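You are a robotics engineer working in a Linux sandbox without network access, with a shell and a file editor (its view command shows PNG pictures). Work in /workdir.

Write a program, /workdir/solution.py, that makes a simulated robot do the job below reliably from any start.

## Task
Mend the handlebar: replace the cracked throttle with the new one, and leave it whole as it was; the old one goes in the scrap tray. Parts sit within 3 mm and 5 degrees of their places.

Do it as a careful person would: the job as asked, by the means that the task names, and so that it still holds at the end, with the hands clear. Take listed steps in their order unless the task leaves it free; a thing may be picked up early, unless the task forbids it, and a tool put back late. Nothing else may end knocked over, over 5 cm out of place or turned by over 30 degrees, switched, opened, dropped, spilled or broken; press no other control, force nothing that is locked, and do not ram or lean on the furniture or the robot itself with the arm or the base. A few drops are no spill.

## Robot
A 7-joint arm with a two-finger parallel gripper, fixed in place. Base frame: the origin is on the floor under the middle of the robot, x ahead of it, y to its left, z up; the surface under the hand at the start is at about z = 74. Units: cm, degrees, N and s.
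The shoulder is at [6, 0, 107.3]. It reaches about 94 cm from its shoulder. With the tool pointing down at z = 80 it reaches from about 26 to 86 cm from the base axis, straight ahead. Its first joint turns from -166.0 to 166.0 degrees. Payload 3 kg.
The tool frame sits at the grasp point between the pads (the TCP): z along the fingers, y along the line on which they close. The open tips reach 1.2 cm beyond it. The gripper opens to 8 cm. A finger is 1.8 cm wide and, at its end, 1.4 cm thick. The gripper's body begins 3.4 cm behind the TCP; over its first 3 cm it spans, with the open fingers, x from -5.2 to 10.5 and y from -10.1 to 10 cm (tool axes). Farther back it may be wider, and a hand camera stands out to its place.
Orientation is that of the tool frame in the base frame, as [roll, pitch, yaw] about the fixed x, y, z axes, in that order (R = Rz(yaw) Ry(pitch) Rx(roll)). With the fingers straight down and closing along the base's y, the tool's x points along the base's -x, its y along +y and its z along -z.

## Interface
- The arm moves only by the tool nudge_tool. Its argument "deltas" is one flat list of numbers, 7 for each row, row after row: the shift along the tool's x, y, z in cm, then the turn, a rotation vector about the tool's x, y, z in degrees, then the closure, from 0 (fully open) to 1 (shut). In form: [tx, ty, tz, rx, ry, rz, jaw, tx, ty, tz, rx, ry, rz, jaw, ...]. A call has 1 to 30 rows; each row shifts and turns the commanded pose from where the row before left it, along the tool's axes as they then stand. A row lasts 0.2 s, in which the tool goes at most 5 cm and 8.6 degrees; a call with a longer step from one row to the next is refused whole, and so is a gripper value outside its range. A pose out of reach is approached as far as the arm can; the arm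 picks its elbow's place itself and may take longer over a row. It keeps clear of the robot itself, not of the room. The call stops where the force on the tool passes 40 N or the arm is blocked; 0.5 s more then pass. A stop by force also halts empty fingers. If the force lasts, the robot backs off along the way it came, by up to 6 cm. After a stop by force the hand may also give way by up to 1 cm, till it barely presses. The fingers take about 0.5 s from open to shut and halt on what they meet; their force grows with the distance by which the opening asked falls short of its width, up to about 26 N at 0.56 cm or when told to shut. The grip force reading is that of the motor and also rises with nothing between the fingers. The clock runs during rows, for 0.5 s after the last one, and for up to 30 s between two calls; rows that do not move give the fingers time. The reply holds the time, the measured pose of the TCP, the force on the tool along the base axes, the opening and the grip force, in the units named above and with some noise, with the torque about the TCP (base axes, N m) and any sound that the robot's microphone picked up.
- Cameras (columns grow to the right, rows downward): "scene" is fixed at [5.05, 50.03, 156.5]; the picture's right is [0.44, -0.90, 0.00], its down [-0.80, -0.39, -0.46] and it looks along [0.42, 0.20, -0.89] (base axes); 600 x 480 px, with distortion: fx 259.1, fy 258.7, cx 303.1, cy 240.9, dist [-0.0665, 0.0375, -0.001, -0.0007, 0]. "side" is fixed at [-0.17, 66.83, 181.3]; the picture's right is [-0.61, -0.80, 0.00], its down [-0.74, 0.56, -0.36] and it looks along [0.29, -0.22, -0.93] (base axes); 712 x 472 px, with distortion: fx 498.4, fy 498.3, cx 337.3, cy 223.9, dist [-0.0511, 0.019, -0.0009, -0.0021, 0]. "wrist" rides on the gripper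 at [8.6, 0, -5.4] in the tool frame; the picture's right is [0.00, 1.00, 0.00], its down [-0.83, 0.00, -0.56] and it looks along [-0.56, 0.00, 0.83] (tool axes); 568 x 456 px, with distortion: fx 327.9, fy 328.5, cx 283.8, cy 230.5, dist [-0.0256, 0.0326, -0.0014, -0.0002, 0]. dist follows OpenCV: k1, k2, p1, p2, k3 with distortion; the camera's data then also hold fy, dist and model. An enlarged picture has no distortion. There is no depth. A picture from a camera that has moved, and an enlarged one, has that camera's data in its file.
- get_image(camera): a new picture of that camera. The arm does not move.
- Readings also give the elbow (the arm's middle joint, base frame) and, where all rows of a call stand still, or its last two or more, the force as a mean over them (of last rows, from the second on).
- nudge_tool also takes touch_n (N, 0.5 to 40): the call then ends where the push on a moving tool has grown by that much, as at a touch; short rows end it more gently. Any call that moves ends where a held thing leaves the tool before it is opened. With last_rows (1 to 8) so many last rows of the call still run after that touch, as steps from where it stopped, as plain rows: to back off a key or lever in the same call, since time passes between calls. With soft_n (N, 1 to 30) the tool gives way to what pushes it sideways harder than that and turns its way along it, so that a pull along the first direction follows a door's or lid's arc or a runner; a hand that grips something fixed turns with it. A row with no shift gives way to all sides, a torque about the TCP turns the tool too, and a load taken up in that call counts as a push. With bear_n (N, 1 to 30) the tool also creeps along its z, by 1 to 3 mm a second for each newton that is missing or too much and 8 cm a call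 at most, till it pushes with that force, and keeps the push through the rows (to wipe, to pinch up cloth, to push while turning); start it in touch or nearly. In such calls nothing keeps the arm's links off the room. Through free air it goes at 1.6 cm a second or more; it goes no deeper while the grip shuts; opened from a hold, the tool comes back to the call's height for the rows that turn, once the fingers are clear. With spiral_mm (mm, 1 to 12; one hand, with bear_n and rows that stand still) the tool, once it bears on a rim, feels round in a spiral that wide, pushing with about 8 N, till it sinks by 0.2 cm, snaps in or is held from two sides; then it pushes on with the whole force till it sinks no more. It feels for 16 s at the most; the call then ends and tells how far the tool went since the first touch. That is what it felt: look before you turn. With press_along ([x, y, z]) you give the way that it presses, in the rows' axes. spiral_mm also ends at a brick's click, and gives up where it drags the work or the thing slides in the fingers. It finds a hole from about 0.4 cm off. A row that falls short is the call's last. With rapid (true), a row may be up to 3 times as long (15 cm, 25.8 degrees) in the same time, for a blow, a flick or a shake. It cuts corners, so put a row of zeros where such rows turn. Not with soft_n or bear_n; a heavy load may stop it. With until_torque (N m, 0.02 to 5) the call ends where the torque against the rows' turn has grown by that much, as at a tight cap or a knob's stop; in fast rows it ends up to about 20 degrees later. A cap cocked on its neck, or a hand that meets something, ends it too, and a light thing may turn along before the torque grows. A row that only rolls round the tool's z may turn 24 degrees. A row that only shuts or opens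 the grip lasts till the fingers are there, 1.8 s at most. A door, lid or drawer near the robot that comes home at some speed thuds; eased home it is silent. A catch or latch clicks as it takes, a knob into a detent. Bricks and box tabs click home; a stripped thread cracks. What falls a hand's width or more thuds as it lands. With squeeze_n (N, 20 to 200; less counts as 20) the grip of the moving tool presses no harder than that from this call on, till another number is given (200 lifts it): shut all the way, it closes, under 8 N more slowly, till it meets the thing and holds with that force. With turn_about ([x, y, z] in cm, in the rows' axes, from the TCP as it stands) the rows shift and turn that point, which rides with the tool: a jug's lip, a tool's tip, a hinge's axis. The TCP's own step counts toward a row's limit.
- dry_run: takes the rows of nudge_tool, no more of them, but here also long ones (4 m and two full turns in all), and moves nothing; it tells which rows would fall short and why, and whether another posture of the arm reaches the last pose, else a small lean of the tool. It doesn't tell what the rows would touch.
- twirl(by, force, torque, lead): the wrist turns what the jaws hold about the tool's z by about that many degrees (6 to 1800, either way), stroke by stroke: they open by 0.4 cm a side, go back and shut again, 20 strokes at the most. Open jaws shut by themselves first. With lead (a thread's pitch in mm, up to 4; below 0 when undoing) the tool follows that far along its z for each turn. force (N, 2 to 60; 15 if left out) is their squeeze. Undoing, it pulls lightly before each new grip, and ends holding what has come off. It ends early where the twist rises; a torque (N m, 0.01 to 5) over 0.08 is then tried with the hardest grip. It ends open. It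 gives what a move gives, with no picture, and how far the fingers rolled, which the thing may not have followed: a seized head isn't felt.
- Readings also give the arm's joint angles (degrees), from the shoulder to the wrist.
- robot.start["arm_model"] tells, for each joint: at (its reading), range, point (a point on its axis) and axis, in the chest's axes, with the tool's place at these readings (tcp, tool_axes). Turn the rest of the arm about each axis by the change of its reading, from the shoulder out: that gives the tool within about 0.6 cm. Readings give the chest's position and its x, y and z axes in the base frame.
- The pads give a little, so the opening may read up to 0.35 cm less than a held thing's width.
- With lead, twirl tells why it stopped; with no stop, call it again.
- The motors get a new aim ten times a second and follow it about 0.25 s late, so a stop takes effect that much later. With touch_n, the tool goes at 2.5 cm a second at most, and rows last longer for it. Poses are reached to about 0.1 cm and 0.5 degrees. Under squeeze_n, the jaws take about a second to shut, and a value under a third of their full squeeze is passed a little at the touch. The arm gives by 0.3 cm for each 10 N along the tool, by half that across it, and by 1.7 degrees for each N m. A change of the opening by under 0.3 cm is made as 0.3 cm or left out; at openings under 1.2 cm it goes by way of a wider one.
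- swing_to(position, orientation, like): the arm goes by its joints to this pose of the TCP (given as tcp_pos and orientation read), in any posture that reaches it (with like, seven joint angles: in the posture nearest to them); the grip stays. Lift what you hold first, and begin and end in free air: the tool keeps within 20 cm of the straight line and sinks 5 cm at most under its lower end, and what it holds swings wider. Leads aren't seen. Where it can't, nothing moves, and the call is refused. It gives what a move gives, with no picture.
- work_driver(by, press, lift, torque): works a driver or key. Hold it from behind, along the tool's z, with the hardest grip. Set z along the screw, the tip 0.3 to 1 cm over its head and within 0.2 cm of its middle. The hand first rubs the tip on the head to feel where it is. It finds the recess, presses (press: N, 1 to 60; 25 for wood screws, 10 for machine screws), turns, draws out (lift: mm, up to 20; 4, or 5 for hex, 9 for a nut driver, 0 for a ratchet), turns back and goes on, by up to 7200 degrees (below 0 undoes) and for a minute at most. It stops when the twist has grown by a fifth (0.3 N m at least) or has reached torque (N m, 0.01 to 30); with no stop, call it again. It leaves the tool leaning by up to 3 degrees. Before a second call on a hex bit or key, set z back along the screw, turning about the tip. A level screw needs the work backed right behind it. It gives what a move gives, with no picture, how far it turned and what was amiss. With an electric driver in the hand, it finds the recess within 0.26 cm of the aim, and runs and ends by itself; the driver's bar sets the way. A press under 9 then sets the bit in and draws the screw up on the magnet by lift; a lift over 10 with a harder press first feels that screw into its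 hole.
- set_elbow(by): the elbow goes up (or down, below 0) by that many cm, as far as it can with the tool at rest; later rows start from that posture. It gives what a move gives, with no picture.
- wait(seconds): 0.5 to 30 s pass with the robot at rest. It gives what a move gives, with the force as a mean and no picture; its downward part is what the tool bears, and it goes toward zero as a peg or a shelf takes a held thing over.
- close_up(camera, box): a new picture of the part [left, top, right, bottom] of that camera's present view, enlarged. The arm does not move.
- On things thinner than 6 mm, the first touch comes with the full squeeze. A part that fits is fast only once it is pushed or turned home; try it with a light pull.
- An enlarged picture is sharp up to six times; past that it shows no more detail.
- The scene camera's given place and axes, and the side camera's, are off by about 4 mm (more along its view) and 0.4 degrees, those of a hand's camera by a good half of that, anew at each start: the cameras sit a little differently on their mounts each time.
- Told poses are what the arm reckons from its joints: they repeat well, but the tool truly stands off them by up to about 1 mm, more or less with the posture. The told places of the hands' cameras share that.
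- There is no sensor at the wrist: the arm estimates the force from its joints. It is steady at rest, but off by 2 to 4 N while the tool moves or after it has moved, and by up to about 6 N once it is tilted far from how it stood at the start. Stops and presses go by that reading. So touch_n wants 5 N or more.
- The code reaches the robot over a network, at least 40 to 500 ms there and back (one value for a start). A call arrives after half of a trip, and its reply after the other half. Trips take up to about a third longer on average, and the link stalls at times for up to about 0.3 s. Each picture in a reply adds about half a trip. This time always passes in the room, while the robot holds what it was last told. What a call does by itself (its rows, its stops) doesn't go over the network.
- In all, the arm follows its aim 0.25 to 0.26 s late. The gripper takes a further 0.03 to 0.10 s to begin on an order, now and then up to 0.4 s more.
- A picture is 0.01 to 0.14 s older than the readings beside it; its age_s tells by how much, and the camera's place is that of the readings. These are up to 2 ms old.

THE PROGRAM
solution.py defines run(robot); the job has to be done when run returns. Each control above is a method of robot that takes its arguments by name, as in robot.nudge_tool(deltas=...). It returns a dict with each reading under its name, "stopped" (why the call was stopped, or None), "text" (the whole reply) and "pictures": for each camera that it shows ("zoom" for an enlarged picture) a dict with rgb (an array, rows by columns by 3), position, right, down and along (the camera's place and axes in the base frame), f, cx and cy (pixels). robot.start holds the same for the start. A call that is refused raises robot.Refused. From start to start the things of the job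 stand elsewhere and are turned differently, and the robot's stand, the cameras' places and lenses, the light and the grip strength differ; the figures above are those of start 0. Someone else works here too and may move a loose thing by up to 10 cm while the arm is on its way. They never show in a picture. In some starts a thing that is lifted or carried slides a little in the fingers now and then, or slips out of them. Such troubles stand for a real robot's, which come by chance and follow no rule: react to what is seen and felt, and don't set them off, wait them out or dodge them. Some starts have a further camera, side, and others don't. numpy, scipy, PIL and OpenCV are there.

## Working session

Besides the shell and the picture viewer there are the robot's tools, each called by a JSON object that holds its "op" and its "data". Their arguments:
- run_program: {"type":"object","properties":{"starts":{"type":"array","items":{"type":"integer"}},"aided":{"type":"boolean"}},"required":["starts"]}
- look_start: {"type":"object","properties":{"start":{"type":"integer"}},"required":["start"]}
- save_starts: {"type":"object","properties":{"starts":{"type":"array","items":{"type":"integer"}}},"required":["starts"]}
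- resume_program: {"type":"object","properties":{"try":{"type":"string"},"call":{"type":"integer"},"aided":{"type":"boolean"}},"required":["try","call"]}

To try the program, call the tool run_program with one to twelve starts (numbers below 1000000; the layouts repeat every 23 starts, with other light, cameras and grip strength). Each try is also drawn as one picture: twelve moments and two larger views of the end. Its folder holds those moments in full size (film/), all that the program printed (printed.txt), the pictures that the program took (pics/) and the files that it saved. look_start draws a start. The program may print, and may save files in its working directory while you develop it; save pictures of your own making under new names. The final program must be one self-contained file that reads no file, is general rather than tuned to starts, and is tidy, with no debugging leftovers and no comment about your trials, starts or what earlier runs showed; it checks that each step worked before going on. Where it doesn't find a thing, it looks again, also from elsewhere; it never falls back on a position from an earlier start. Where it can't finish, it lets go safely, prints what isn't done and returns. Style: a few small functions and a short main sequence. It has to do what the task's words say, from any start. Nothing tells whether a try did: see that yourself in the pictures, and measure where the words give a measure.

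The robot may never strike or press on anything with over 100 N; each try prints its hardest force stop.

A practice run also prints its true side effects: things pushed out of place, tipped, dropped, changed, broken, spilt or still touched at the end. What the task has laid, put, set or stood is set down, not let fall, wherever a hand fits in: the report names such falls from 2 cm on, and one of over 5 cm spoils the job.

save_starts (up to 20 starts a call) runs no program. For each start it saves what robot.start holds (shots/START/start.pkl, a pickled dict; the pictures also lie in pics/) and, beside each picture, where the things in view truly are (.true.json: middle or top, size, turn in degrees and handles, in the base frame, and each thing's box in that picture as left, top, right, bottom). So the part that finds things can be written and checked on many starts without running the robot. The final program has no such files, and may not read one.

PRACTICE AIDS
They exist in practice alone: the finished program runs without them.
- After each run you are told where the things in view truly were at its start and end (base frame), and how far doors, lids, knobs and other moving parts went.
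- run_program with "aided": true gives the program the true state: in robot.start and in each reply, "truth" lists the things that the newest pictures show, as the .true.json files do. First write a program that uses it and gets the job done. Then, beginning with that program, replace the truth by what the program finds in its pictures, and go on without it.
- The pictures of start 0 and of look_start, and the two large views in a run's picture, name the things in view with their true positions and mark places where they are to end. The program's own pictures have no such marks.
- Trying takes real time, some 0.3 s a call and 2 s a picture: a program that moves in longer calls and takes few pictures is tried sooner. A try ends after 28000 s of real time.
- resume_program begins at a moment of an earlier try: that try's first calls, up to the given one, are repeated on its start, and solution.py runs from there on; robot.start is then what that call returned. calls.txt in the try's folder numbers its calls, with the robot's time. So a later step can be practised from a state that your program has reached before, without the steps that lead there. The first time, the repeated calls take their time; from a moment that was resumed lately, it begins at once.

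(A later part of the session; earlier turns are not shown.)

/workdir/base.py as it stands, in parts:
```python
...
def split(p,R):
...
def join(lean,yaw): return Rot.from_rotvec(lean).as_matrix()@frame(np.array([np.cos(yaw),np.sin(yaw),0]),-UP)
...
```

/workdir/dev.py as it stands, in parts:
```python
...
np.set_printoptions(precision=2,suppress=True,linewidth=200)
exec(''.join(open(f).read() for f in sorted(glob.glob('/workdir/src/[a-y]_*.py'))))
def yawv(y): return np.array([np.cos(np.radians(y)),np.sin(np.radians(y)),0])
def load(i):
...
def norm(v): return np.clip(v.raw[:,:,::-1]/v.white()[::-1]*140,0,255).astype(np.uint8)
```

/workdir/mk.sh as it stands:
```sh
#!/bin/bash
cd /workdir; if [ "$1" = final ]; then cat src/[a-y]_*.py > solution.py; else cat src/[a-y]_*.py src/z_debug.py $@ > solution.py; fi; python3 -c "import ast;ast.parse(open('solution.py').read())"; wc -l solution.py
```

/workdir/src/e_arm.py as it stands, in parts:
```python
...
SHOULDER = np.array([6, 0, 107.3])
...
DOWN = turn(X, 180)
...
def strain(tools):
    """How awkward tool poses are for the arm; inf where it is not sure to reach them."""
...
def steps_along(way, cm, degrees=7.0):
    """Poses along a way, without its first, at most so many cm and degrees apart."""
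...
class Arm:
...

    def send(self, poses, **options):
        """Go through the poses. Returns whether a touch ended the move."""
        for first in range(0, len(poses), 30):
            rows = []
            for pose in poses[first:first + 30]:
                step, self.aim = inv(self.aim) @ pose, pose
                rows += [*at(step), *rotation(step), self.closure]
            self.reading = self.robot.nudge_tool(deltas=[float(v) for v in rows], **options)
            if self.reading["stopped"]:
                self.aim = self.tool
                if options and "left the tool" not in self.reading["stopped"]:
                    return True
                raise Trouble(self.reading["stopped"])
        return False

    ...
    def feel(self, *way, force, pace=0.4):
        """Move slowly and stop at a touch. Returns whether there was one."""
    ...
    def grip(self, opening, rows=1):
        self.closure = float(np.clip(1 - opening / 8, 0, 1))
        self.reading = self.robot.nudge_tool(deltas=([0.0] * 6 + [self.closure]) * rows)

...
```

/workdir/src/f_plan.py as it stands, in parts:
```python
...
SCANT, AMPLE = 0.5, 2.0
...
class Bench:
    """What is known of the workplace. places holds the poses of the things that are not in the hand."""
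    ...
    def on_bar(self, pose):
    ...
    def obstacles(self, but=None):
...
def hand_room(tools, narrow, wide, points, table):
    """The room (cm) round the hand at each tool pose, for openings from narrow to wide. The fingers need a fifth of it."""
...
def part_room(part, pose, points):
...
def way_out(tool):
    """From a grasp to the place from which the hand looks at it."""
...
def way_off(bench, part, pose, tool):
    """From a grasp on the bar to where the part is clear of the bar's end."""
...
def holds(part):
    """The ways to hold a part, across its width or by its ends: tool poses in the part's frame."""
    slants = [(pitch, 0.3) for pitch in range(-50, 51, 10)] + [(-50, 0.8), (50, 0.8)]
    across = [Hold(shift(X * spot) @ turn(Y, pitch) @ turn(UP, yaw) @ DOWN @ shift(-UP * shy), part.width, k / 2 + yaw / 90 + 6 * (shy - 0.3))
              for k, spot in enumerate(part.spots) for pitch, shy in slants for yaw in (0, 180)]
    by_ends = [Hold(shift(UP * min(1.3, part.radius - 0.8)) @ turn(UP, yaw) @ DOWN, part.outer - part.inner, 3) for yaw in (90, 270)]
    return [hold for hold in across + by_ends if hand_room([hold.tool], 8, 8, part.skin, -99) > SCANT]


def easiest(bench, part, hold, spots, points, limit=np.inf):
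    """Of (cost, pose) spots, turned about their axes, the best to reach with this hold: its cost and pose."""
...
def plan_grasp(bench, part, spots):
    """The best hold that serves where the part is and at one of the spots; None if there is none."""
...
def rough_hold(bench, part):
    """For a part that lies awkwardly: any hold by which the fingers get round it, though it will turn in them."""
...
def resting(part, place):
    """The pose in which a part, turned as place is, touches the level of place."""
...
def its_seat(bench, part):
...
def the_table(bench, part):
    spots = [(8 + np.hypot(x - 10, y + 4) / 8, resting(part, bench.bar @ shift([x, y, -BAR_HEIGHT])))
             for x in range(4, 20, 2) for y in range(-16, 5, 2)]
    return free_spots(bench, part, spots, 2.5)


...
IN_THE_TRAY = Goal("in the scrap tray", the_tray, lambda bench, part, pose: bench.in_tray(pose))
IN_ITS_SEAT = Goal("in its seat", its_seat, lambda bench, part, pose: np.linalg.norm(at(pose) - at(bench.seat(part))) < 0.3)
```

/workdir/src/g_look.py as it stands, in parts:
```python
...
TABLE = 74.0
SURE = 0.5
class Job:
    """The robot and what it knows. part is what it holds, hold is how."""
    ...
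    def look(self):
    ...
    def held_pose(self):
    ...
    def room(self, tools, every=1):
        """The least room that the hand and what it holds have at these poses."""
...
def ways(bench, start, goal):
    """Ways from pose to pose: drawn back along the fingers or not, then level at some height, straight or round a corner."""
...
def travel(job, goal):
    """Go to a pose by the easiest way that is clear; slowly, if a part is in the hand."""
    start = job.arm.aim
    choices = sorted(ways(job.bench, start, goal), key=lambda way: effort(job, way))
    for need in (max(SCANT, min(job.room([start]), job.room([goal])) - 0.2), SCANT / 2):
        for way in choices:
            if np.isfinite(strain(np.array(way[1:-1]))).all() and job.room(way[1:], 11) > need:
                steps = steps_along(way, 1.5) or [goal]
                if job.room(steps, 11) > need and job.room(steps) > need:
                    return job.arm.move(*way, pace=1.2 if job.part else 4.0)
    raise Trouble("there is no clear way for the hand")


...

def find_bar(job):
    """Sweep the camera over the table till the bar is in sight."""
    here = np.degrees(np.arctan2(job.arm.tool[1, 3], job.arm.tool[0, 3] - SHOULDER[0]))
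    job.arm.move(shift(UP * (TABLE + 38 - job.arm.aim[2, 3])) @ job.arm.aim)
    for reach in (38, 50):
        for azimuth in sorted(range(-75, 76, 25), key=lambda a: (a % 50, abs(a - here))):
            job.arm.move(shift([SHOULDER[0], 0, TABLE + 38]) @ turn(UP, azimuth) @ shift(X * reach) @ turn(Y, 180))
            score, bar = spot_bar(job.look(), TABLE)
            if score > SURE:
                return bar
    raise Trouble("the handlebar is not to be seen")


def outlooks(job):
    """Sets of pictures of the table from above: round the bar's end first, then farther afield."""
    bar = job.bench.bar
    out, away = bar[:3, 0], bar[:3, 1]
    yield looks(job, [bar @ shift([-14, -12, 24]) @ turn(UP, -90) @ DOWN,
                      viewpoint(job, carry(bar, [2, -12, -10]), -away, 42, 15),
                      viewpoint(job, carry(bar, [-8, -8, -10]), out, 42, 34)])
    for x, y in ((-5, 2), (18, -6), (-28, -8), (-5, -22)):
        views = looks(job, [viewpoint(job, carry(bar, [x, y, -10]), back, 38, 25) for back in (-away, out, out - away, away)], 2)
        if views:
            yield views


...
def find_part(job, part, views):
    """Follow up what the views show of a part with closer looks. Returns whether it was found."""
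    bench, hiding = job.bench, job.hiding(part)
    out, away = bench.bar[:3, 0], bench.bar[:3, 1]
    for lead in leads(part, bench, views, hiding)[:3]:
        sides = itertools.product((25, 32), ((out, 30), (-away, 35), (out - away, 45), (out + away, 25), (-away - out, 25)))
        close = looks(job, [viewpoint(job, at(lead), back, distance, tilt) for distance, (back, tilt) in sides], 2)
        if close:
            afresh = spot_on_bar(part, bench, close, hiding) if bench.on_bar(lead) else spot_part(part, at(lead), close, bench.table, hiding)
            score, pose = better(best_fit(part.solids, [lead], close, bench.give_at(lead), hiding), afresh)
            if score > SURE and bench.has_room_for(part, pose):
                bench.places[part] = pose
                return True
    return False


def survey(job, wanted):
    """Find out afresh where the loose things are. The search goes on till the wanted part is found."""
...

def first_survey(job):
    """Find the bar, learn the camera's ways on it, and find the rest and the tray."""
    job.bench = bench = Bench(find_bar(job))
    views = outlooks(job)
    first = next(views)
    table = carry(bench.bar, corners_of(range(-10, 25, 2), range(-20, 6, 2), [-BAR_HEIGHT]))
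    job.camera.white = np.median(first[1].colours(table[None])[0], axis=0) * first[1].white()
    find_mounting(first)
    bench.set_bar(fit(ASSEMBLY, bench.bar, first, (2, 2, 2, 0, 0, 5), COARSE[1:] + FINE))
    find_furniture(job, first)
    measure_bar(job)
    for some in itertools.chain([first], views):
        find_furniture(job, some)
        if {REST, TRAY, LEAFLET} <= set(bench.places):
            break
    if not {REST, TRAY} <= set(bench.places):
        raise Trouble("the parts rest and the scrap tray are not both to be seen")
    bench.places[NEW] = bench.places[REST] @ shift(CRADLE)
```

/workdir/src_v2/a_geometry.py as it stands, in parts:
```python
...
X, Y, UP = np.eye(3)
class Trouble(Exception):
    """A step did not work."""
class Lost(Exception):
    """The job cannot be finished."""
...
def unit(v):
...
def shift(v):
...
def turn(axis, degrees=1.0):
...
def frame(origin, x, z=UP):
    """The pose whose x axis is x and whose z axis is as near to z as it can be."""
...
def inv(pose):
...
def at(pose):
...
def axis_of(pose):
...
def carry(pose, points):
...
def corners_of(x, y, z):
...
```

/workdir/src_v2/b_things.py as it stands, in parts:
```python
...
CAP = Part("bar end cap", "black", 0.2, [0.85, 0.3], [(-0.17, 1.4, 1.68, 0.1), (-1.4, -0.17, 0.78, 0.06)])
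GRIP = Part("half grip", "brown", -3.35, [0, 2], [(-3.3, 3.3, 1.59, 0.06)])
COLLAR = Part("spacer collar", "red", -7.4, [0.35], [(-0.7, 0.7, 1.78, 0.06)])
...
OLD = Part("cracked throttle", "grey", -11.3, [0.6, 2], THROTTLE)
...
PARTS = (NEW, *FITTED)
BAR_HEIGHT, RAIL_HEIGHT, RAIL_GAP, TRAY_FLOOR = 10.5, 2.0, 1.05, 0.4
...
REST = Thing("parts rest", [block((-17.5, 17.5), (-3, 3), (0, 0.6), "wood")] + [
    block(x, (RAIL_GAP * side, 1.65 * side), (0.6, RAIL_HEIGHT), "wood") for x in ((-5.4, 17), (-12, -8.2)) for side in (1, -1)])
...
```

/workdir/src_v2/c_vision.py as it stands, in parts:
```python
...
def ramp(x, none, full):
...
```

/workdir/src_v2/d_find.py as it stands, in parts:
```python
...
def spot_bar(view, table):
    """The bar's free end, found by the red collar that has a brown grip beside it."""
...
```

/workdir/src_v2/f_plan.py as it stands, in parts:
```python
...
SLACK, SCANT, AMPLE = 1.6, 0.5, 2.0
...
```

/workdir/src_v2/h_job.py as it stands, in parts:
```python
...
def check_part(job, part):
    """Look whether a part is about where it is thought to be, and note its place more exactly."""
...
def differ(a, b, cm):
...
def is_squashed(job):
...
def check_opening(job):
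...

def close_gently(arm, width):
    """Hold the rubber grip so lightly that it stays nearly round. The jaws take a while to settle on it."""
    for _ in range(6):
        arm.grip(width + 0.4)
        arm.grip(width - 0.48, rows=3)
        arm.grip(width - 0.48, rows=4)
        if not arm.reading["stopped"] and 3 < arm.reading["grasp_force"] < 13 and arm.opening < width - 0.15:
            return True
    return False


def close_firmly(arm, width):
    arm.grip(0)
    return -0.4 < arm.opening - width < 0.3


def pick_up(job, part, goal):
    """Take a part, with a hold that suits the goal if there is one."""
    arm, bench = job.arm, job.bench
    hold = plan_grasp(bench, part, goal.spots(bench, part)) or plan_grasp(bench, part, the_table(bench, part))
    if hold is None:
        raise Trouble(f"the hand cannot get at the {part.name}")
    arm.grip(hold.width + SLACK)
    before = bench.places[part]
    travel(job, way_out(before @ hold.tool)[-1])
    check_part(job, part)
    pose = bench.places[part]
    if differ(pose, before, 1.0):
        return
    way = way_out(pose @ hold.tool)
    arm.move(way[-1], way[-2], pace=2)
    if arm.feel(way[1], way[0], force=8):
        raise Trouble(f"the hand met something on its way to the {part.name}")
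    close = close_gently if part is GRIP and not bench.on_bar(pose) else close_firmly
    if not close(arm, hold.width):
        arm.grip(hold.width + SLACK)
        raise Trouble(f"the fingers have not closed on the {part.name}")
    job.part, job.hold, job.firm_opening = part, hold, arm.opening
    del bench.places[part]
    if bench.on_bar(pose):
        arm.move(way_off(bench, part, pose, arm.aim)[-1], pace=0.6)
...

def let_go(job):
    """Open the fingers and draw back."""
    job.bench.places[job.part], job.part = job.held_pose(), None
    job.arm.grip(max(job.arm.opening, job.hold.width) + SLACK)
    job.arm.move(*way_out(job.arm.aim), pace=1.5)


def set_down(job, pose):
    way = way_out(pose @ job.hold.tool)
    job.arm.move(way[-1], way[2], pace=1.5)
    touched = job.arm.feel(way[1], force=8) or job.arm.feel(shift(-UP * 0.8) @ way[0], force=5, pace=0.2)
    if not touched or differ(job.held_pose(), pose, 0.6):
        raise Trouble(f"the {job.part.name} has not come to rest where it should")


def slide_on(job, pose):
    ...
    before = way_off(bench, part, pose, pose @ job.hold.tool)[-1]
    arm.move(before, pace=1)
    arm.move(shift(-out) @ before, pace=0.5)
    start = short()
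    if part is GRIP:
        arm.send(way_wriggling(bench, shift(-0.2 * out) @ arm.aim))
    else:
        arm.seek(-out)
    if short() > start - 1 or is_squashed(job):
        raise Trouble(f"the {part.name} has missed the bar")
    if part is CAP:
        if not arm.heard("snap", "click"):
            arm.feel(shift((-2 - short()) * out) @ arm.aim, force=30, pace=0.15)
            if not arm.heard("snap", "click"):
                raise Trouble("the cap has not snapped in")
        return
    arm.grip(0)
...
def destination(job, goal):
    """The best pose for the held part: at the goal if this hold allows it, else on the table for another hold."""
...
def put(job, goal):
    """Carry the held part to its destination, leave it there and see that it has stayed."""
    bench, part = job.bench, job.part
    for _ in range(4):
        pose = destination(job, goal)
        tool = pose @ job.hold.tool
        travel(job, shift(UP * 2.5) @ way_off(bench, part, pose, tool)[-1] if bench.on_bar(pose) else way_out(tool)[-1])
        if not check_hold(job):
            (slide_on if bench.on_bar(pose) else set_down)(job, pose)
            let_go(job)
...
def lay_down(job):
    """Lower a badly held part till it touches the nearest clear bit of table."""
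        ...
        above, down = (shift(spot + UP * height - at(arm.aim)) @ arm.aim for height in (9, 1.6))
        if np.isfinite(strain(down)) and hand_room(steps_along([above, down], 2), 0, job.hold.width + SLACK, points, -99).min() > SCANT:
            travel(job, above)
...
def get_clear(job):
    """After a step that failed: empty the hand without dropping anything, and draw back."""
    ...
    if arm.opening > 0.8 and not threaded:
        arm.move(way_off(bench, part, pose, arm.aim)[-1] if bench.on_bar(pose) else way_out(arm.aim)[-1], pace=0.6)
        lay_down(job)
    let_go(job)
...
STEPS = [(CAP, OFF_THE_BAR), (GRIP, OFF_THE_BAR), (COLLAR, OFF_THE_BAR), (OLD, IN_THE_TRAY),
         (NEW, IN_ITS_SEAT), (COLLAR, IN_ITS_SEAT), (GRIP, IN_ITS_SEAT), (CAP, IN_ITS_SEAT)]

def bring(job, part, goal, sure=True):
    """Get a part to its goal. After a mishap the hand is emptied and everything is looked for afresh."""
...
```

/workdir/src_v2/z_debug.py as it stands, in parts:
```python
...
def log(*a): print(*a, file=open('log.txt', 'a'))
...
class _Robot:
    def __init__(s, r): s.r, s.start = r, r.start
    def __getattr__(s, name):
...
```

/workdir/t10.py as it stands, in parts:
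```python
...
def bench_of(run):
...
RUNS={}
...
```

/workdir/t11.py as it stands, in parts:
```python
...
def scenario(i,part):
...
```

```bash
cd /workdir; cat > ed.py <<'E'
def sub(f,a,b,n=1):
    s=open(f).read(); assert s.count(a)>=1,(f,a); open(f,'w').write(s.replace(a,b) if n==0 else s.replace(a,b,n))
def between(f,a,b,new):
    s=open(f).read(); i=s.index(a); j=s.index(b,i) if b else len(s); open(f,'w').write(s[:i]+new+s[j:])
A,B,C,D,E,P,G,H,Z=['/workdir/src/'+n+'.py' for n in 'a_geometry b_things c_vision d_find e_arm f_plan g_look h_job z_debug'.split()]
E
python3 - <<'E'
from ed import *
sub(G,'''            if np.isfinite(strain(np.array(way[1:-1]))).all() and job.room(way[1:], 11) > need:
''','''            reachable = np.isfinite(strain(np.array(way)))
            if reachable.all() == reachable[[0, -1]].all() and job.room(way[3:], 11) > need:
''')
between(H,'def close_gently(','def let_go(','''def close_gently(arm, width):
    """Hold the rubber grip so lightly that it stays nearly round. The jaws take a while to settle on it."""
    for _ in range(6):
        arm.grip(width + 0.4)
        arm.grip(width - 0.48, rows=3)
        arm.grip(width - 0.48, rows=4)
        if not arm.reading["stopped"] and 3 < arm.reading["grasp_force"] < 13 and arm.opening < width - 0.15:
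            return True
    return False


def close_firmly(arm, width):
    arm.grip(0)
    return -0.4 < arm.opening - width < 0.3


def close_anyhow(arm, _):
    arm.grip(0)
    return arm.opening > 0.8


def reach_for(job, part, hold):
    """Bring the open fingers round a part. Returns False if a last look shows that it has moved."""
    arm, before = job.arm, job.bench.places[part]
    arm.grip(hold.width + hold.slack)
    travel(job, way_out(before @ hold.tool)[-1])
    check_part(job, part)
    if differ(job.bench.places[part], before, 1.0):
        return False
    way = way_out(job.bench.places[part] @ hold.tool)
    arm.move(way[-1], way[-2], pace=2)
    if arm.feel(way[1], way[0], force=8):
        raise Trouble(f"the hand met something on its way to the {part.name}")
    return True


def pick_up(job, part, goal):
    """Take a part, with a hold that suits the goal if there is one."""
    arm, bench = job.arm, job.bench
    proper = plan_grasp(bench, part, goal.spots(bench, part)) or plan_grasp(bench, part, the_table(bench, part))
    hold = proper or rough_hold(bench, part)
    if not reach_for(job, part, hold):
        return
    pose = bench.places[part]
    close = close_anyhow if not proper else close_gently if part is GRIP and not bench.on_bar(pose) else close_firmly
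    if not close(arm, hold.width):
        arm.grip(hold.width + hold.slack)
        raise Trouble(f"the fingers have not closed on the {part.name}")
    job.part, job.hold, job.firm_opening = part, hold, arm.opening
    del bench.places[part]
    if not proper:
        raise Trouble(f"the {part.name} must be laid where the hand has more room")
    arm.move(way_off(bench, part, pose, arm.aim)[-1] if bench.on_bar(pose) else way_out(arm.aim)[2], pace=0.6)
    check_opening(job)


''')
sub(H,'job.arm.grip(max(job.arm.opening, job.hold.width) + SLACK)','job.arm.grip(max(job.arm.opening, job.hold.width) + job.hold.slack)')
sub(H,'''    job.arm.move(way[-1], way[2], pace=1.5)
    touched''','''    job.arm.move(way[2], pace=0.6)
    touched''')
sub(H,'''    if short() > start - 1 or is_squashed(job):''','''    if short() > start - 1 or (is_squashed(job) and arm.opening < job.firm_opening + 0.1):''')
sub(H,'if bench.on_bar(pose) else way_out(tool)[-1])','if bench.on_bar(pose) else way_out(tool)[2])')
sub(H,'0, job.hold.width + SLACK, points','0, job.hold.width + job.hold.slack, points')
sub(H,'else way_out(arm.aim)[-1], pace=0.6)\n        lay_down','else way_out(arm.aim)[2], pace=0.6)\n        lay_down')
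E
cat > t13.py <<'E'
# offline: routes of the whole job
from t11 import *
class FakeArm:
    def __init__(s,tool): s.aim=tool; s.opening=5.; s.log=[]
    @property
    def tool(s): return s.aim
    def move(s,*way,pace=4): s.log.append([s.aim,*way]); s.aim=way[-1]
def short(b,way):
    P=[at(inv(b.bar)@p)+[0,0,10.5] for p in way]; Q=[P[0]]
    for p in P[1:]:
        if np.linalg.norm(p-Q[-1])>0.3: Q.append(p)
    return '>'.join('%.0f,%.0f,%.0f'%tuple(q) for q in Q)
if __name__=='__main__':
  for i in map(int,sys.argv[1:]):
    b=bench_of(RUNS[i]); job=Job.__new__(Job); job.bench=b; job.part=None; job.arm=FakeArm(b.bar@shift([0,-5,12])@turn(UP,-90)@DOWN); t=time.time(); print('layout',i)
    for part,goal in STEPS:
      for _ in range(2):
        if goal.holds_at(b,part,b.places[part]): break
        h=plan_grasp(b,part,goal.spots(b,part)) or plan_grasp(b,part,the_table(b,part)); pose=b.places[part]
        job.arm.opening=h.width+1.6; travel(job,way_out(pose@h.tool)[-1]); e=short(b,job.arm.log[-1])
        job.part,job.hold=part,h; del b.places[part]; job.arm.opening=h.width
        job.arm.aim=way_off(b,part,pose,pose@h.tool)[-1] if b.on_bar(pose) else way_out(pose@h.tool)[2]
        pose=destination(job,goal); tool=pose@h.tool
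        travel(job, shift(UP * 2.5) @ way_off(b, part, pose, tool)[-1] if b.on_bar(pose) else way_out(tool)[2])
        print('  ',part.name[-8:],short(b,job.arm.log[-1]),'r%.1f'%job.room(steps_along(job.arm.log[-1],1.5)),'| n_empty',e.count('>'))
        b.places[part]=pose; job.part=None; job.arm.aim=way_out(tool)[-1]
    print('   %.0fs'%(time.time()-t))
E
export OMP_NUM_THREADS=1; python3 t13.py 8 20 6 2 16
```

```text
layout 8
    end cap 4,-0,11>12,-17,7 r2.0 | n_empty 1
   alf grip 5,-0,11>6,-18,6 r1.8 | n_empty 1
   r collar 3,-0,11>3,-0,15>1,-18,7 r2.0 | n_empty 1
   throttle 7,-0,11>7,-0,9>7,-5,9>-13,-5,9>-13,-5,11>-14,-3,7 r1.5 | n_empty 1
   throttle -14,-20,6>5,0,18>5,0,13 r2.0 | n_empty 1
   r collar 1,-18,7>1,-18,11>3,0,13 r2.0 | n_empty 1
   alf grip 6,-18,6>5,0,13 r2.0 | n_empty 1
    end cap 12,-17,7>4,0,13 r2.0 | n_empty 1
   5s
layout 20
    end cap 4,-0,11>22,-11,6 r2.0 | n_empty 1
   alf grip 5,-0,11>15,-11,6 r1.8 | n_empty 1
   r collar 3,-0,11>11,-11,6 r2.0 | n_empty 1
   throttle 5,0,11>5,0,22>-31,-16,6 r2.0 | n_empty 1
   throttle -5,-12,6>-5,-12,9>5,-12,9>5,-0,9>5,0,13 r0.7 | n_empty 1
   r collar 11,-11,6>3,-0,13 r2.0 | n_empty 1
   alf grip 15,-11,6>5,-0,13 r2.0 | n_empty 1
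    end cap 22,-11,6>4,-0,13 r2.0 | n_empty 1
   3s
layout 6
    end cap 4,0,11>13,-0,6 r2.0 | n_empty 1
   alf grip 5,0,11>5,0,9>7,-2,9>7,-2,6 r1.6 | n_empty 1
   r collar 3,-0,11>18,-6,5 r2.0 | n_empty 1
   throttle 5,0,11>5,-0,15>-30,-16,10>-30,-16,6 r1.8 | n_empty 1
   throttle -13,-9,7>10,-10,6 r2.0 | n_empty 1
   throttle 11,-11,5>5,-0,13 r2.0 | n_empty 1
   r collar 18,-6,5>3,-0,13 r2.0 | n_empty 1
   alf grip 7,-2,6>7,-2,11>5,-0,13 r1.9 | n_empty 1
    end cap 13,-0,6>4,-0,13 r2.0 | n_empty 1
   4s
layout 2
    end cap 4,0,11>19,-21,6 r2.0 | n_empty 1
   alf grip 5,0,11>13,-19,6 r1.8 | n_empty 1
   r collar 3,0,11>9,-18,6 r2.0 | n_empty 1
   throttle 7,0,11>7,-0,6>7,9,6>-12,9,6>-12,9,16>-12,6,5 r1.1 | n_empty 1
   throttle -4,-13,6>-4,-13,9>7,-13,9>7,-0,9>7,0,13 r1.8 | n_empty 3
   r collar 9,-18,6>3,0,13 r2.0 | n_empty 1
   alf grip 13,-19,6>5,0,13 r2.0 | n_empty 1
    end cap 19,-21,6>4,0,13 r2.0 | n_empty 1
   5s
layout 16
    end cap 4,0,11>17,1,6 r2.0 | n_empty 1
   alf grip 5,0,11>11,-1,6 r1.8 | n_empty 1
   r collar 3,0,11>3,0,9>6,-1,9>6,-1,7 r0.9 | n_empty 1
   throttle 5,0,11>5,0,22>-30,-16,6 r2.0 | n_empty 1
   throttle -9,-6,7>10,-8,6 r2.0 | n_empty 1
   throttle 11,-9,5>5,-0,13 r2.0 | n_empty 1
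   r collar 6,-1,7>6,-1,11>3,-0,13 r1.3 | n_empty 1
   alf grip 11,-1,6>5,-0,13 r2.0 | n_empty 1
    end cap 17,1,6>4,-0,13 r2.0 | n_empty 1
   4s
```

```bash
cd /workdir; python3 - <<'E'
from ed import *
between(G,'def ways(','def travel(','''def ways(bench, start, goal):
    """Ways from pose to pose: drawn back along the fingers or not, then level at some height, straight or round a corner."""
    away = bench.bar[:3, 1]
    for a, b in itertools.product(*([pose @ shift(-UP * back) for back in (0, 4.5, 11)] for pose in (start, goal))):
        yield [start, a, b, goal]
        for height in (6, 7.5, 9, 11.5, 14, 18, 23, 30):
            c, d = (shift(UP * (bench.table + height - pose[2, 3])) @ pose for pose in (a, b))
            across = away * ((at(d) - at(c)) @ away)
            for corner in (c, shift(0.4 * across) @ c, shift(across) @ c, shift(-0.4 * across) @ d, shift(-across) @ d):
                yield [start, a, c, corner, d, b, goal]


def effort(job, way):
    """A way's length. With a part in the hand, height counts too, the more so towards the table's front edge."""
    points = carry(inv(job.bench.bar), np.array([at(pose) for pose in way]))
    _, away, up = np.linspace(points[:-1], points[1:], 5).T
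    risk = ((up + BAR_HEIGHT) / 5) ** 2 * (1 + 2 * ramp(-away, 8, 20)) * bool(job.part)
    return np.linalg.norm(np.diff(points, axis=0), axis=1) @ (1 + risk.mean(1))


''')
E
export OMP_NUM_THREADS=1; (python3 t13.py 8 20 16 3 17 1 >o1.txt & python3 t13.py 2 5 9 14 10 13 > o2.txt; wait); cat o1.txt o2.txt | sed 's/ | n_empty/ e/'
```

```text
layout 8
    end cap 4,-0,11>12,-17,7 r2.0 e 1
   alf grip 5,-0,11>6,-18,6 r1.8 e 1
   r collar 3,-0,11>3,-0,15>1,-18,7 r2.0 e 1
   throttle 7,-0,11>7,-0,9>7,-5,9>-13,-5,9>-13,-5,11>-14,-3,7 r1.3 e 1
   throttle -14,-20,6>5,0,18>5,0,13 r2.0 e 1
   r collar 1,-18,7>1,-18,11>1,-18,12>3,-7,12>3,0,12>3,0,13 r2.0 e 1
   alf grip 6,-18,6>5,0,13 r2.0 e 1
    end cap 12,-17,7>4,0,13 r2.0 e 1
   6s
layout 20
    end cap 4,-0,11>22,-11,6 r2.0 e 1
   alf grip 5,-0,11>15,-11,6 r1.8 e 1
   r collar 3,-0,11>11,-11,6 r2.0 e 1
   throttle 5,0,11>5,0,11>5,-7,11>-31,-16,12>-31,-16,10>-31,-16,6 r2.0 e 1
   throttle -5,-12,6>-5,-12,9>5,-5,9>5,-0,9>5,0,13 r0.7 e 1
   r collar 11,-11,6>3,-0,13 r2.0 e 1
   alf grip 15,-11,6>5,-0,13 r2.0 e 1
    end cap 22,-11,6>4,-0,13 r2.0 e 1
   4s
layout 16
    end cap 4,0,11>17,1,6 r2.0 e 1
   alf grip 5,0,11>11,-1,6 r1.8 e 1
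   r collar 3,0,11>3,0,9>6,-1,9>6,-1,7 r0.9 e 1
   throttle 5,0,11>5,-0,11>5,-6,11>-30,-16,12>-30,-16,10>-30,-16,6 r2.0 e 1
   throttle -9,-6,7>10,-8,6 r2.0 e 1
   throttle 11,-9,5>5,-0,13 r2.0 e 1
   r collar 6,-1,7>6,-1,11>3,-0,13 r1.3 e 1
   alf grip 11,-1,6>5,-0,13 r2.0 e 1
    end cap 17,1,6>4,-0,13 r2.0 e 1
   5s
layout 3
    end cap 4,-0,11>21,-5,6 r2.0 e 1
   alf grip 5,-0,11>8,-6,6 r2.0 e 1
   r collar 3,-0,11>17,-5,7 r2.0 e 1
   throttle 5,-0,11>5,0,9>5,-15,9>-30,-15,9>-30,-15,5 r1.8 e 1
   throttle -6,-8,7>10,-14,6 r2.0 e 4
   throttle 11,-14,5>5,-0,13 r2.0 e 1
   r collar 17,-5,7>3,-0,13 r2.0 e 1
   alf grip 8,-6,6>5,-0,13 r2.0 e 1
    end cap 21,-5,6>4,-0,13 r2.0 e 1
   5s
layout 17
    end cap 4,-0,11>20,-21,6 r2.0 e 1
   alf grip 5,-0,11>14,-20,6 r1.8 e 1
   r collar 3,-0,11>9,-20,7 r2.0 e 1
   throttle 5,0,11>5,-0,11>5,-15,11>-30,-15,12>-30,-15,10>-30,-15,6 r2.0 e 1
   throttle -6,-18,6>5,-0,18>5,-0,13 r2.0 e 1
   r collar 9,-20,7>3,-0,13 r2.0 e 1
   alf grip 14,-20,6>5,-0,13 r2.0 e 1
    end cap 20,-21,6>4,-0,13 r2.0 e 1
   5s
layout 1
    end cap 4,-0,11>8,-12,6 r2.0 e 1
   alf grip 5,0,11>5,0,9>5,-12,9>2,-12,9>2,-12,6 r1.3 e 1
   r collar 3,0,11>3,-0,12>3,-5,12>-3,-13,11>-3,-13,11>-3,-13,6 r1.6 e 1
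   throttle 5,0,11>5,0,9>5,8,9>-13,8,9>-13,8,6 r1.1 e 1
   throttle -18,-15,6>-18,-15,11>-18,-15,11>5,-6,12>5,-0,12>5,-0,13 r2.0 e 3
   r collar -3,-13,6>-3,-13,11>-3,-13,11>3,-5,12>3,-0,12>3,-0,13 r1.7 e 1
   alf grip 2,-12,6>2,-12,9>5,-12,9>5,0,9>5,-0,13 r1.3 e 1
    end cap 8,-12,6>4,-0,13 r2.0 e 1
   5s
layout 2
    end cap 4,0,11>19,-21,6 r2.0 e 1
   alf grip 5,0,11>13,-19,6 r1.8 e 1
   r collar 3,0,11>9,-18,6 r2.0 e 1
   throttle 7,0,11>7,-0,7>7,7,7>-12,7,8>-12,7,10>-12,6,5 r1.0 e 1
   throttle -4,-13,6>-4,-13,9>7,-13,9>7,-0,9>7,0,13 r1.8 e 3
   r collar 9,-18,6>3,0,13 r2.0 e 1
   alf grip 13,-19,6>5,0,13 r2.0 e 1
    end cap 19,-21,6>4,0,13 r2.0 e 1
   6s
layout 5
    end cap 4,0,11>10,-20,7 r2.0 e 1
   alf grip 5,-0,11>4,-20,6 r1.8 e 1
   r collar 3,-0,11>3,-0,15>-1,-19,7 r2.0 e 1
   throttle 7,-0,11>7,-0,12>7,-5,12>-14,-5,11>-14,-5,10>-14,-2,6 r1.2 e 1
   throttle -16,-17,6>5,-0,18>5,-0,13 r1.9 e 1
   r collar -1,-19,7>-1,-19,11>3,-0,13 r2.0 e 1
   alf grip 4,-20,6>5,-0,13 r2.0 e 1
    end cap 10,-20,7>4,-0,13 r2.0 e 1
   6s
layout 9
    end cap 4,0,11>14,-16,6 r2.0 e 1
   alf grip 5,0,11>8,-16,6 r1.8 e 1
   r collar 3,0,11>4,-17,11>4,-17,6 r2.0 e 1
   throttle 7,0,11>7,0,9>7,8,9>-10,8,9>-10,8,9>-11,6,5 r2.0 e 1
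   throttle -12,-18,6>5,-0,18>5,-0,13 r2.0 e 3
   r collar 4,-17,6>4,-17,11>3,-0,13 r2.0 e 1
   alf grip 8,-16,6>5,-0,13 r2.0 e 1
    end cap 14,-16,6>4,-0,13 r2.0 e 1
   6s
layout 14
    end cap 4,0,11>8,-14,6 r2.0 e 1
   alf grip 5,-0,11>2,-13,6 r1.7 e 1
   r collar 3,-0,11>3,-0,11>3,-5,11>-5,-13,12>-5,-13,6 r2.0 e 1
   throttle 5,-0,11>5,-0,11>5,6,11>-13,6,12>-13,6,10>-13,4,6 r0.9 e 1
   throttle -18,-10,7>-18,-10,9>-18,-9,9>10,-6,9>10,-6,6 r2.0 e 4
   throttle 12,-6,5>7,-0,13 r2.0 e 1
   r collar -5,-13,6>-5,-13,12>3,-5,11>3,-0,11>3,-0,13 r2.0 e 1
   alf grip 2,-13,6>5,-0,13 r1.7 e 1
    end cap 8,-14,6>4,-0,13 r2.0 e 1
   6s
layout 10
    end cap 4,0,11>12,-0,6 r2.0 e 1
   alf grip 5,0,11>5,-0,9>6,-2,9>5,-2,6 r1.2 e 1
   r collar 3,-0,11>16,-6,5 r2.0 e 1
   throttle 5,0,11>5,0,11>5,-7,11>-30,-16,12>-30,-16,10>-30,-16,6 r2.0 e 1
   throttle -14,-9,7>8,-10,6 r2.0 e 1
   throttle 9,-11,5>5,0,13 r2.0 e 1
   r collar 16,-6,5>3,0,13 r2.0 e 1
   alf grip 5,-2,6>6,-2,11>5,0,13 r1.5 e 1
    end cap 12,-0,6>4,0,13 r2.0 e 1
   4s
layout 13
    end cap 4,-0,11>12,-1,6 r2.0 e 1
   alf grip 7,0,11>8,-2,6 r1.8 e 1
   r collar 3,0,11>18,-4,9>18,-4,5 r2.0 e 1
   throttle 5,-0,11>5,-0,11>5,-6,11>-30,-16,12>-30,-16,10>-30,-16,6 r1.9 e 1
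   throttle -13,-10,7>10,-10,6 r2.0 e 3
   throttle 11,-11,5>5,-0,13 r2.0 e 1
   r collar 18,-4,5>3,-0,13 r1.9 e 1
   alf grip 8,-2,6>7,-0,13 r2.0 e 1
    end cap 12,-1,6>4,-0,13 r2.0 e 1
   5s
```

```bash
cd /workdir; python3 - <<'E'
from ed import *
between(H,'def lay_down(','def get_clear(','''def lay_down(job):
    """Lower a badly held part till it touches a bit of table that is clear and in easy reach."""
    arm, bench, hold = job.arm, job.bench, job.hold
    points = bench.obstacles()
    low = points[points[:, 2] < bench.table + 13, :2]

    def drawback(spot):
        clear, far = np.linalg.norm(low - spot[:2], axis=1).min(), np.linalg.norm(spot - SHOULDER)
        return np.linalg.norm(spot - at(arm.aim)) / 8 - min(6, clear) + 4 * ramp(far, 78, 90)

    for spot in sorted(carry(bench.bar, corners_of(range(0, 22, 2), range(-16, 7, 2), [-BAR_HEIGHT])), key=drawback):
        above, down = (shift(spot + UP * height - at(arm.aim)) @ arm.aim for height in (7, 1.5))
        rooms = hand_room(steps_along([above, down], 1.5) + way_out(down), 0, min(8, hold.width + hold.slack), points, -99)
        if np.isfinite(strain(down)) and rooms.min() > SCANT:
            travel(job, above)
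            arm.feel(down, force=6, pace=0.3)
            return


''')
E
cat > t14.py <<'E'
from t13 import *
O=pickle.load(open(f'mc{sys.argv[1]}.pkl','rb')); T={t.name:t for t in PARTS}
import collections; R=collections.Counter(); t0=time.time()
for i,name,pose,kind,good in O:
    part=T[name]; b=scenario(i,part); b.places[part]=pose; d=inv(b.bar)@pose
    job=Job.__new__(Job); job.bench=b; job.part=None; job.arm=FakeArm(b.bar@shift([5,-5,12])@turn(UP,-90)@DOWN)
    job.arm.feel=lambda *w,**k: job.arm.move(*w)
    stage='plan'
    try:
        h=plan_grasp(b,part,the_table(b,part)); proper=h is not None
        h=h or rough_hold(b,part); stage='travel'
        job.arm.opening=min(8,h.width+h.slack); travel(job,way_out(pose@h.tool)[-1])
        job.part,job.hold=part,h; del b.places[part]; job.arm.opening=h.width; job.arm.aim=way_out(pose@h.tool)[2]; stage='carry'
        if proper:
            p=destination(job,IN_ITS_SEAT); tool=p@h.tool
            travel(job, shift(UP * 2.5) @ way_off(b, part, p, tool)[-1] if b.on_bar(p) else way_out(tool)[2]); R['proper']+=1; continue
        n=len(job.arm.log); lay_down(job)
        if len(job.arm.log)==n: raise Trouble('no spot')
        p=job.held_pose(); 
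        if kind!='up':
            y=job.arm.aim[:3,1]*[1,1,0]; a=axis_of(p)
            a=y*np.sign(a@y) if abs(a@y)>0.7 else a-unit(y)*(a@unit(y))
            p=frame(at(p),a*[1,1,0])
        p[2,3]=b.table; b.places[part]=resting(part,p); job.part=None; stage='again'
        if plan_grasp(b,part,the_table(b,part)) is None: raise Trouble('no proper at %s'%at(inv(b.bar)@p).round())
        R['rough']+=1
    except (Trouble,Lost) as e:
        R[stage]+=1
        if stage!='plan': print(i,name,kind,at(d)[:2].round(),axis_of(d).round(1),stage,proper,e,flush=True)
print(R,time.time()-t0)
E
export OMP_NUM_THREADS=1; (python3 t14.py 1 >o1.txt 2>&1 & python3 t14.py 2 > o2.txt 2>&1; wait); cat o1.txt o2.txt
```

```text
21 bar end cap up [  3. -12.] [ 0. -0. -1.] again False no proper at [  6.  -8. -11.]
1 spacer collar up [13.  9.] [ 0.  0. -1.] again False no proper at [ 16.  -2. -10.]
11 spacer collar up [15. -2.] [ 0. -0. -1.] again False no proper at [ 20.  -8. -11.]
22 bar end cap up [18.  3.] [ 0. -0. -1.] again False no proper at [ 16.   2. -11.]
16 spacer collar up [-3.  5.] [ 0. -0. -1.] again False no proper at [  4. -12. -11.]
9 bar end cap up [ -7. -12.] [ 0. -0. -1.] again False no proper at [ 10.  -6. -11.]
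7 bar end cap up [-7.  9.] [ 0. -0. -1.] again False no proper at [  0. -16. -11.]
Counter({'proper': 50, 'plan': 24, 'rough': 19, 'again': 7}) 78.0312066078186
3 bar end cap up [ -9. -14.] [ 0.  0. -1.] again False no proper at [  2. -16. -10.]
5 bar end cap free [-4. -4.] [ 0.9  0.3 -0. ] carry False no spot
16 bar end cap up [-12.   7.] [ 0.  0. -1.] carry False no spot
5 bar end cap up [ 1. -8.] [ 0.  0. -1.] again False no proper at [  2.  -8. -10.]
12 spacer collar up [4. 9.] [ 0.  0. -1.] again False no proper at [ 10.   6. -11.]
21 half grip wall [ 7. 18.] [1.  0.2 0. ] carry False there is no clear way for the hand
2 bar end cap up [14. -3.] [ 0.  0. -1.] again False no proper at [ 14.  -2. -11.]
Counter({'proper': 60, 'plan': 23, 'rough': 10, 'again': 4, 'carry': 3}) 75.46025443077087
```

```bash
cd /workdir; python3 - <<'E'
from ed import *
sub(P,'+ [(-50, 0.8), (50, 0.8)]','+ [(-50, 0.8), (50, 0.8), (-70, 1.1), (70, 1.1)]')
sub(P,'''    spots = [(8 + np.hypot(x - 10, y + 4) / 8, resting(part, bench.bar @ shift([x, y, -BAR_HEIGHT])))
             for x in range(4, 20, 2) for y in range(-16, 5, 2)]
''','''    spots = [(8 + np.hypot(x - 10, y + 4) / 8 + abs(tilt) / 4, resting(part, bench.bar @ shift([x, y, -BAR_HEIGHT]) @ turn(Y, tilt)))
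             for x in range(4, 20, 2) for y in range(-16, 5, 2) for tilt in (0, -22, 22)]
''')
E
cat > t15.py <<'E'
from t13 import *
rng=np.random.default_rng(int(sys.argv[1]))
import collections; R=collections.Counter(); t0=time.time()
for n in range(30):
    i=rng.choice(sorted(RUNS)); part=[COLLAR,CAP,CAP][n%3]; b=scenario(i,part); pts=b.obstacles(but=part)
    while True:
        pose=resting(part,b.bar@shift([rng.uniform(2,14),rng.uniform(-12,5),-BAR_HEIGHT])@turn(Y,[rng.choice([90,-90]),90,-90][n%3]))
        if part_room(part,pose,pts)>3 and not (np.abs(at(inv(b.places[REST])@pose)[:2])<[17.5,3]).all(): break
    b.places[part]=pose; t=time.time()
    h1=plan_grasp(b,part,its_seat(b,part)); h2=plan_grasp(b,part,the_table(b,part))
    s=''
    if h2:
        c,p=easiest(b,part,h2,the_table(b,part),pts); s='%s %s cost %.1f'%(at(inv(b.bar)@p).round(),axis_of(inv(b.bar)@p),h2.cost)
    print(i,part.name,at(inv(b.bar)@pose)[:2].round(),axis_of(pose)[2].round(),h1 is not None,h2 is not None,s,'%.1fs'%(time.time()-t),flush=True)
E
export OMP_NUM_THREADS=1; (python3 t15.py 1 >o1.txt 2>&1 & python3 t15.py 2 > o2.txt 2>&1; wait); cat o1.txt; grep 'False False' o2.txt
```

```text
10 spacer collar [ 13. -10.] 1.0 False True [ 12. -10.  -9.] [ 0.93 -0.    0.37] cost 3.0 0.7s
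19 bar end cap [ 6. -5.] -1.0 False True [14. -6. -8.] [ 0.93 -0.   -0.37] cost 5.5 0.8s
6 bar end cap [11. -9.] 1.0 True True [10. -8. -9.] [0.93 0.   0.37] cost 0.0 0.8s
11 spacer collar [10.  1.] 1.0 False True [ 12. -16.  -9.] [0.93 0.   0.37] cost 6.8 0.2s
20 bar end cap [3. 3.] -1.0 False True [12. -4. -8.] [ 0.93  0.   -0.37] cost 5.5 0.4s
19 bar end cap [13. -4.] 1.0 True True [10. -4. -9.] [ 0.93 -0.    0.37] cost 0.0 0.6s
6 spacer collar [14. -9.] 1.0 False True [14. -8. -9.] [0.93 0.   0.37] cost 3.0 0.7s
0 bar end cap [4. 5.] -1.0 False True [  8. -14.  -8.] [ 0.93 -0.   -0.37] cost 5.3 0.6s
1 bar end cap [5. 1.] 1.0 True True [10. -4. -9.] [ 0.93 -0.    0.37] cost 0.0 0.6s
15 spacer collar [9. 2.] 1.0 False True [14. -2. -9.] [0.93 0.   0.37] cost 3.0 0.6s
15 bar end cap [9. 5.] -1.0 False True [ 18. -16.  -8.] [ 0.93  0.   -0.37] cost 5.3 0.4s
20 bar end cap [11.  1.] 1.0 True True [ 4. -4. -9.] [0.93 0.   0.37] cost 0.0 0.5s
15 spacer collar [13. -0.] 1.0 False True [14. -2. -9.] [0.93 0.   0.37] cost 3.0 0.7s
7 bar end cap [6. 2.] -1.0 False True [  4. -14.  -8.] [ 0.93 -0.   -0.37] cost 5.3 0.6s
2 bar end cap [11. -9.] 1.0 True True [10. -4. -9.] [ 0.93 -0.    0.37] cost 0.0 0.8s
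8 spacer collar [5. 2.] 1.0 False True [ 8. -4. -9.] [ 0.93 -0.    0.37] cost 3.0 0.7s
8 bar end cap [14. -1.] -1.0 False True [ 18. -12.  -8.] [ 0.93 -0.   -0.37] cost 5.3 0.6s
15 bar end cap [14.  1.] 1.0 True True [10. -4. -9.] [0.93 0.   0.37] cost 0.0 0.6s
7 spacer collar [8. 5.] 1.0 False True [ 12. -14.  -9.] [ 0.93 -0.    0.37] cost 6.8 0.3s
6 bar end cap [ 13. -12.] -1.0 False True [ 14. -14.  -8.] [ 0.93 -0.   -0.37] cost 5.3 0.9s
17 bar end cap [14. -8.] 1.0 True True [  6. -10.  -9.] [0.93 0.   0.37] cost 0.0 0.7s
5 spacer collar [9. 2.] 1.0 False True [10. -4. -9.] [ 0.93 -0.    0.37] cost 3.0 1.1s
15 bar end cap [6. 1.] -1.0 False True [ 18. -16.  -8.] [ 0.93  0.   -0.37] cost 5.3 0.4s
8 bar end cap [ 7. -6.] 1.0 True True [10. -4. -9.] [0.93 0.   0.37] cost 0.0 1.3s
22 spacer collar [9. 3.] 1.0 False True [ 4. -2. -9.] [ 0.93 -0.    0.37] cost 3.0 0.3s
4 bar end cap [13.  4.] -1.0 False True [  8. -14.  -8.] [ 0.93 -0.   -0.37] cost 5.3 0.5s
17 bar end cap [10.  2.] 1.0 False True [  4. -12.  -9.] [0.93 0.   0.37] cost 6.8 0.4s
21 spacer collar [  2. -10.] 1.0 False True [ 6. -4. -9.] [ 0.93 -0.    0.37] cost 3.0 0.5s
7 bar end cap [8. 3.] -1.0 False True [  4. -14.  -8.] [ 0.93 -0.   -0.37] cost 5.3 0.5s
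3 bar end cap [2. 2.] 1.0 False False  0.2s
19 spacer collar [6. 2.] -1.0 False False  0.1s
3 spacer collar [10.  4.] -1.0 False False  0.1s
15 spacer collar [13. -0.] -1.0 False False  0.1s
9 spacer collar [13. -2.] -1.0 False False  0.1s
3 spacer collar [3. 2.] -1.0 False False  0.1s
1 spacer collar [10.  0.] -1.0 False False  0.1s
```

```bash
cd /workdir; python3 - <<'E'
from ed import *
sub(G,'''                bench.places[part] = pose
                return True
''','''                reversible = len(part.drums) == 1
                bench.places[part] = pose @ turn(UP, 180 * (reversible and axis_of(pose) @ (out + UP) < 0))
                return True
''')
between(G,'def find_bar(','def outlooks(','''def find_bar(job, height):
    """Sweep the camera over the table till the bar is in sight."""
    here = np.degrees(np.arctan2(job.arm.tool[1, 3], job.arm.tool[0, 3] - SHOULDER[0]))
    job.arm.move(shift(UP * (TABLE + height - job.arm.aim[2, 3])) @ job.arm.aim)
    for reach in (38, 50):
        for azimuth in sorted(range(-75, 76, 25), key=lambda a: (a % 50, abs(a - here))):
            job.arm.move(shift([SHOULDER[0], 0, TABLE + height]) @ turn(UP, azimuth) @ shift(X * reach) @ turn(Y, 180))
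            score, bar = spot_bar(job.look(), TABLE)
            if score > SURE:
                return bar
    raise Trouble("the handlebar is not to be seen")


''')
sub(G,'''def first_survey(job):
    """Find the bar, learn the camera's ways on it, and find the rest and the tray."""
    job.bench = bench = Bench(find_bar(job))
''','''def first_survey(job, height):
    """Find the bar, learn the camera's ways on it, and find the rest and the tray."""
    job.camera.error, job.camera.white = np.eye(4), None
    job.bench = bench = Bench(find_bar(job, height))
''')
sub(E,'''            self.reading = self.robot.nudge_tool(deltas=[float(v) for v in rows], **options)
''','''            self.nudge(rows, **options)
''')
sub(E,'''    def send(self, poses''','''    def nudge(self, rows, **options):
        try:
            self.reading = self.robot.nudge_tool(deltas=[float(v) for v in rows], **options)
        except self.robot.Refused as refusal:
            self.aim = self.tool
            raise Trouble(str(refusal)) from refusal

    def send(self, poses''')
sub(E,'''        self.reading = self.robot.nudge_tool(deltas=([0.0] * 6 + [self.closure]) * rows)''','''        self.nudge([0, 0, 0, 0, 0, 0, self.closure] * rows)''')
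between(H,'def bring(',None,'''def get_to_know(job):
    """Survey the workplace, if need be again from other heights."""
    for height in (38, 45, 33):
        try:
            return first_survey(job, height)
        except Trouble as trouble:
            print("Looking again:", trouble)
    raise Lost("the things for the job were not found")


def bring(job, part, goal, sure=True):
    """Get a part to its goal. After a mishap the hand is emptied and everything is looked for afresh."""
    for _ in range(14):
        try:
            if not sure:
                get_clear(job)
                survey(job, part)
                sure = True
            if goal.holds_at(job.bench, part, job.bench.places[part]):
                return
            pick_up(job, part, goal)
            if job.part:
                put(job, goal)
        except Trouble as trouble:
            print("Going over it again:", trouble)
            sure = False
    raise Lost(f"the {part.name} could not be put {goal.words}")


def give_up(job, reason, steps):
    """Say what is left undone, empty the hand and draw back."""
    print(f"Stopped: {reason}. Not done:", "; ".join(f"{part.name} {goal.words}" for part, goal in steps))
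    for _ in range(3):
        try:
            return get_clear(job)
        except Trouble as trouble:
            print("In drawing back:", trouble)


def run(robot):
    job, steps = Job(robot), list(STEPS)
    try:
        get_to_know(job)
        while steps:
            bring(job, *steps[0])
            steps.pop(0)
        steps.append((OLD, IN_THE_TRAY))
        bring(job, OLD, IN_THE_TRAY, sure=False)
    except Lost as reason:
        give_up(job, reason, steps)
''')
sub(Z,'''    def __init__(s, r): s.r, s.start = r, r.start''','''    def __init__(s, r): s.r, s.start, s.Refused = r, r.start, r.Refused''')
E
./mk.sh; export OMP_NUM_THREADS=1; python3 t13.py 8 | tail -4
```

```text
1285 solution.py
   r collar 1,-18,7>1,-18,11>1,-18,12>3,-7,12>3,0,12>3,0,13 r2.0 | n_empty 1
   alf grip 6,-18,6>5,0,13 r2.0 | n_empty 1
    end cap 12,-17,7>4,0,13 r2.0 | n_empty 1
   7s
```

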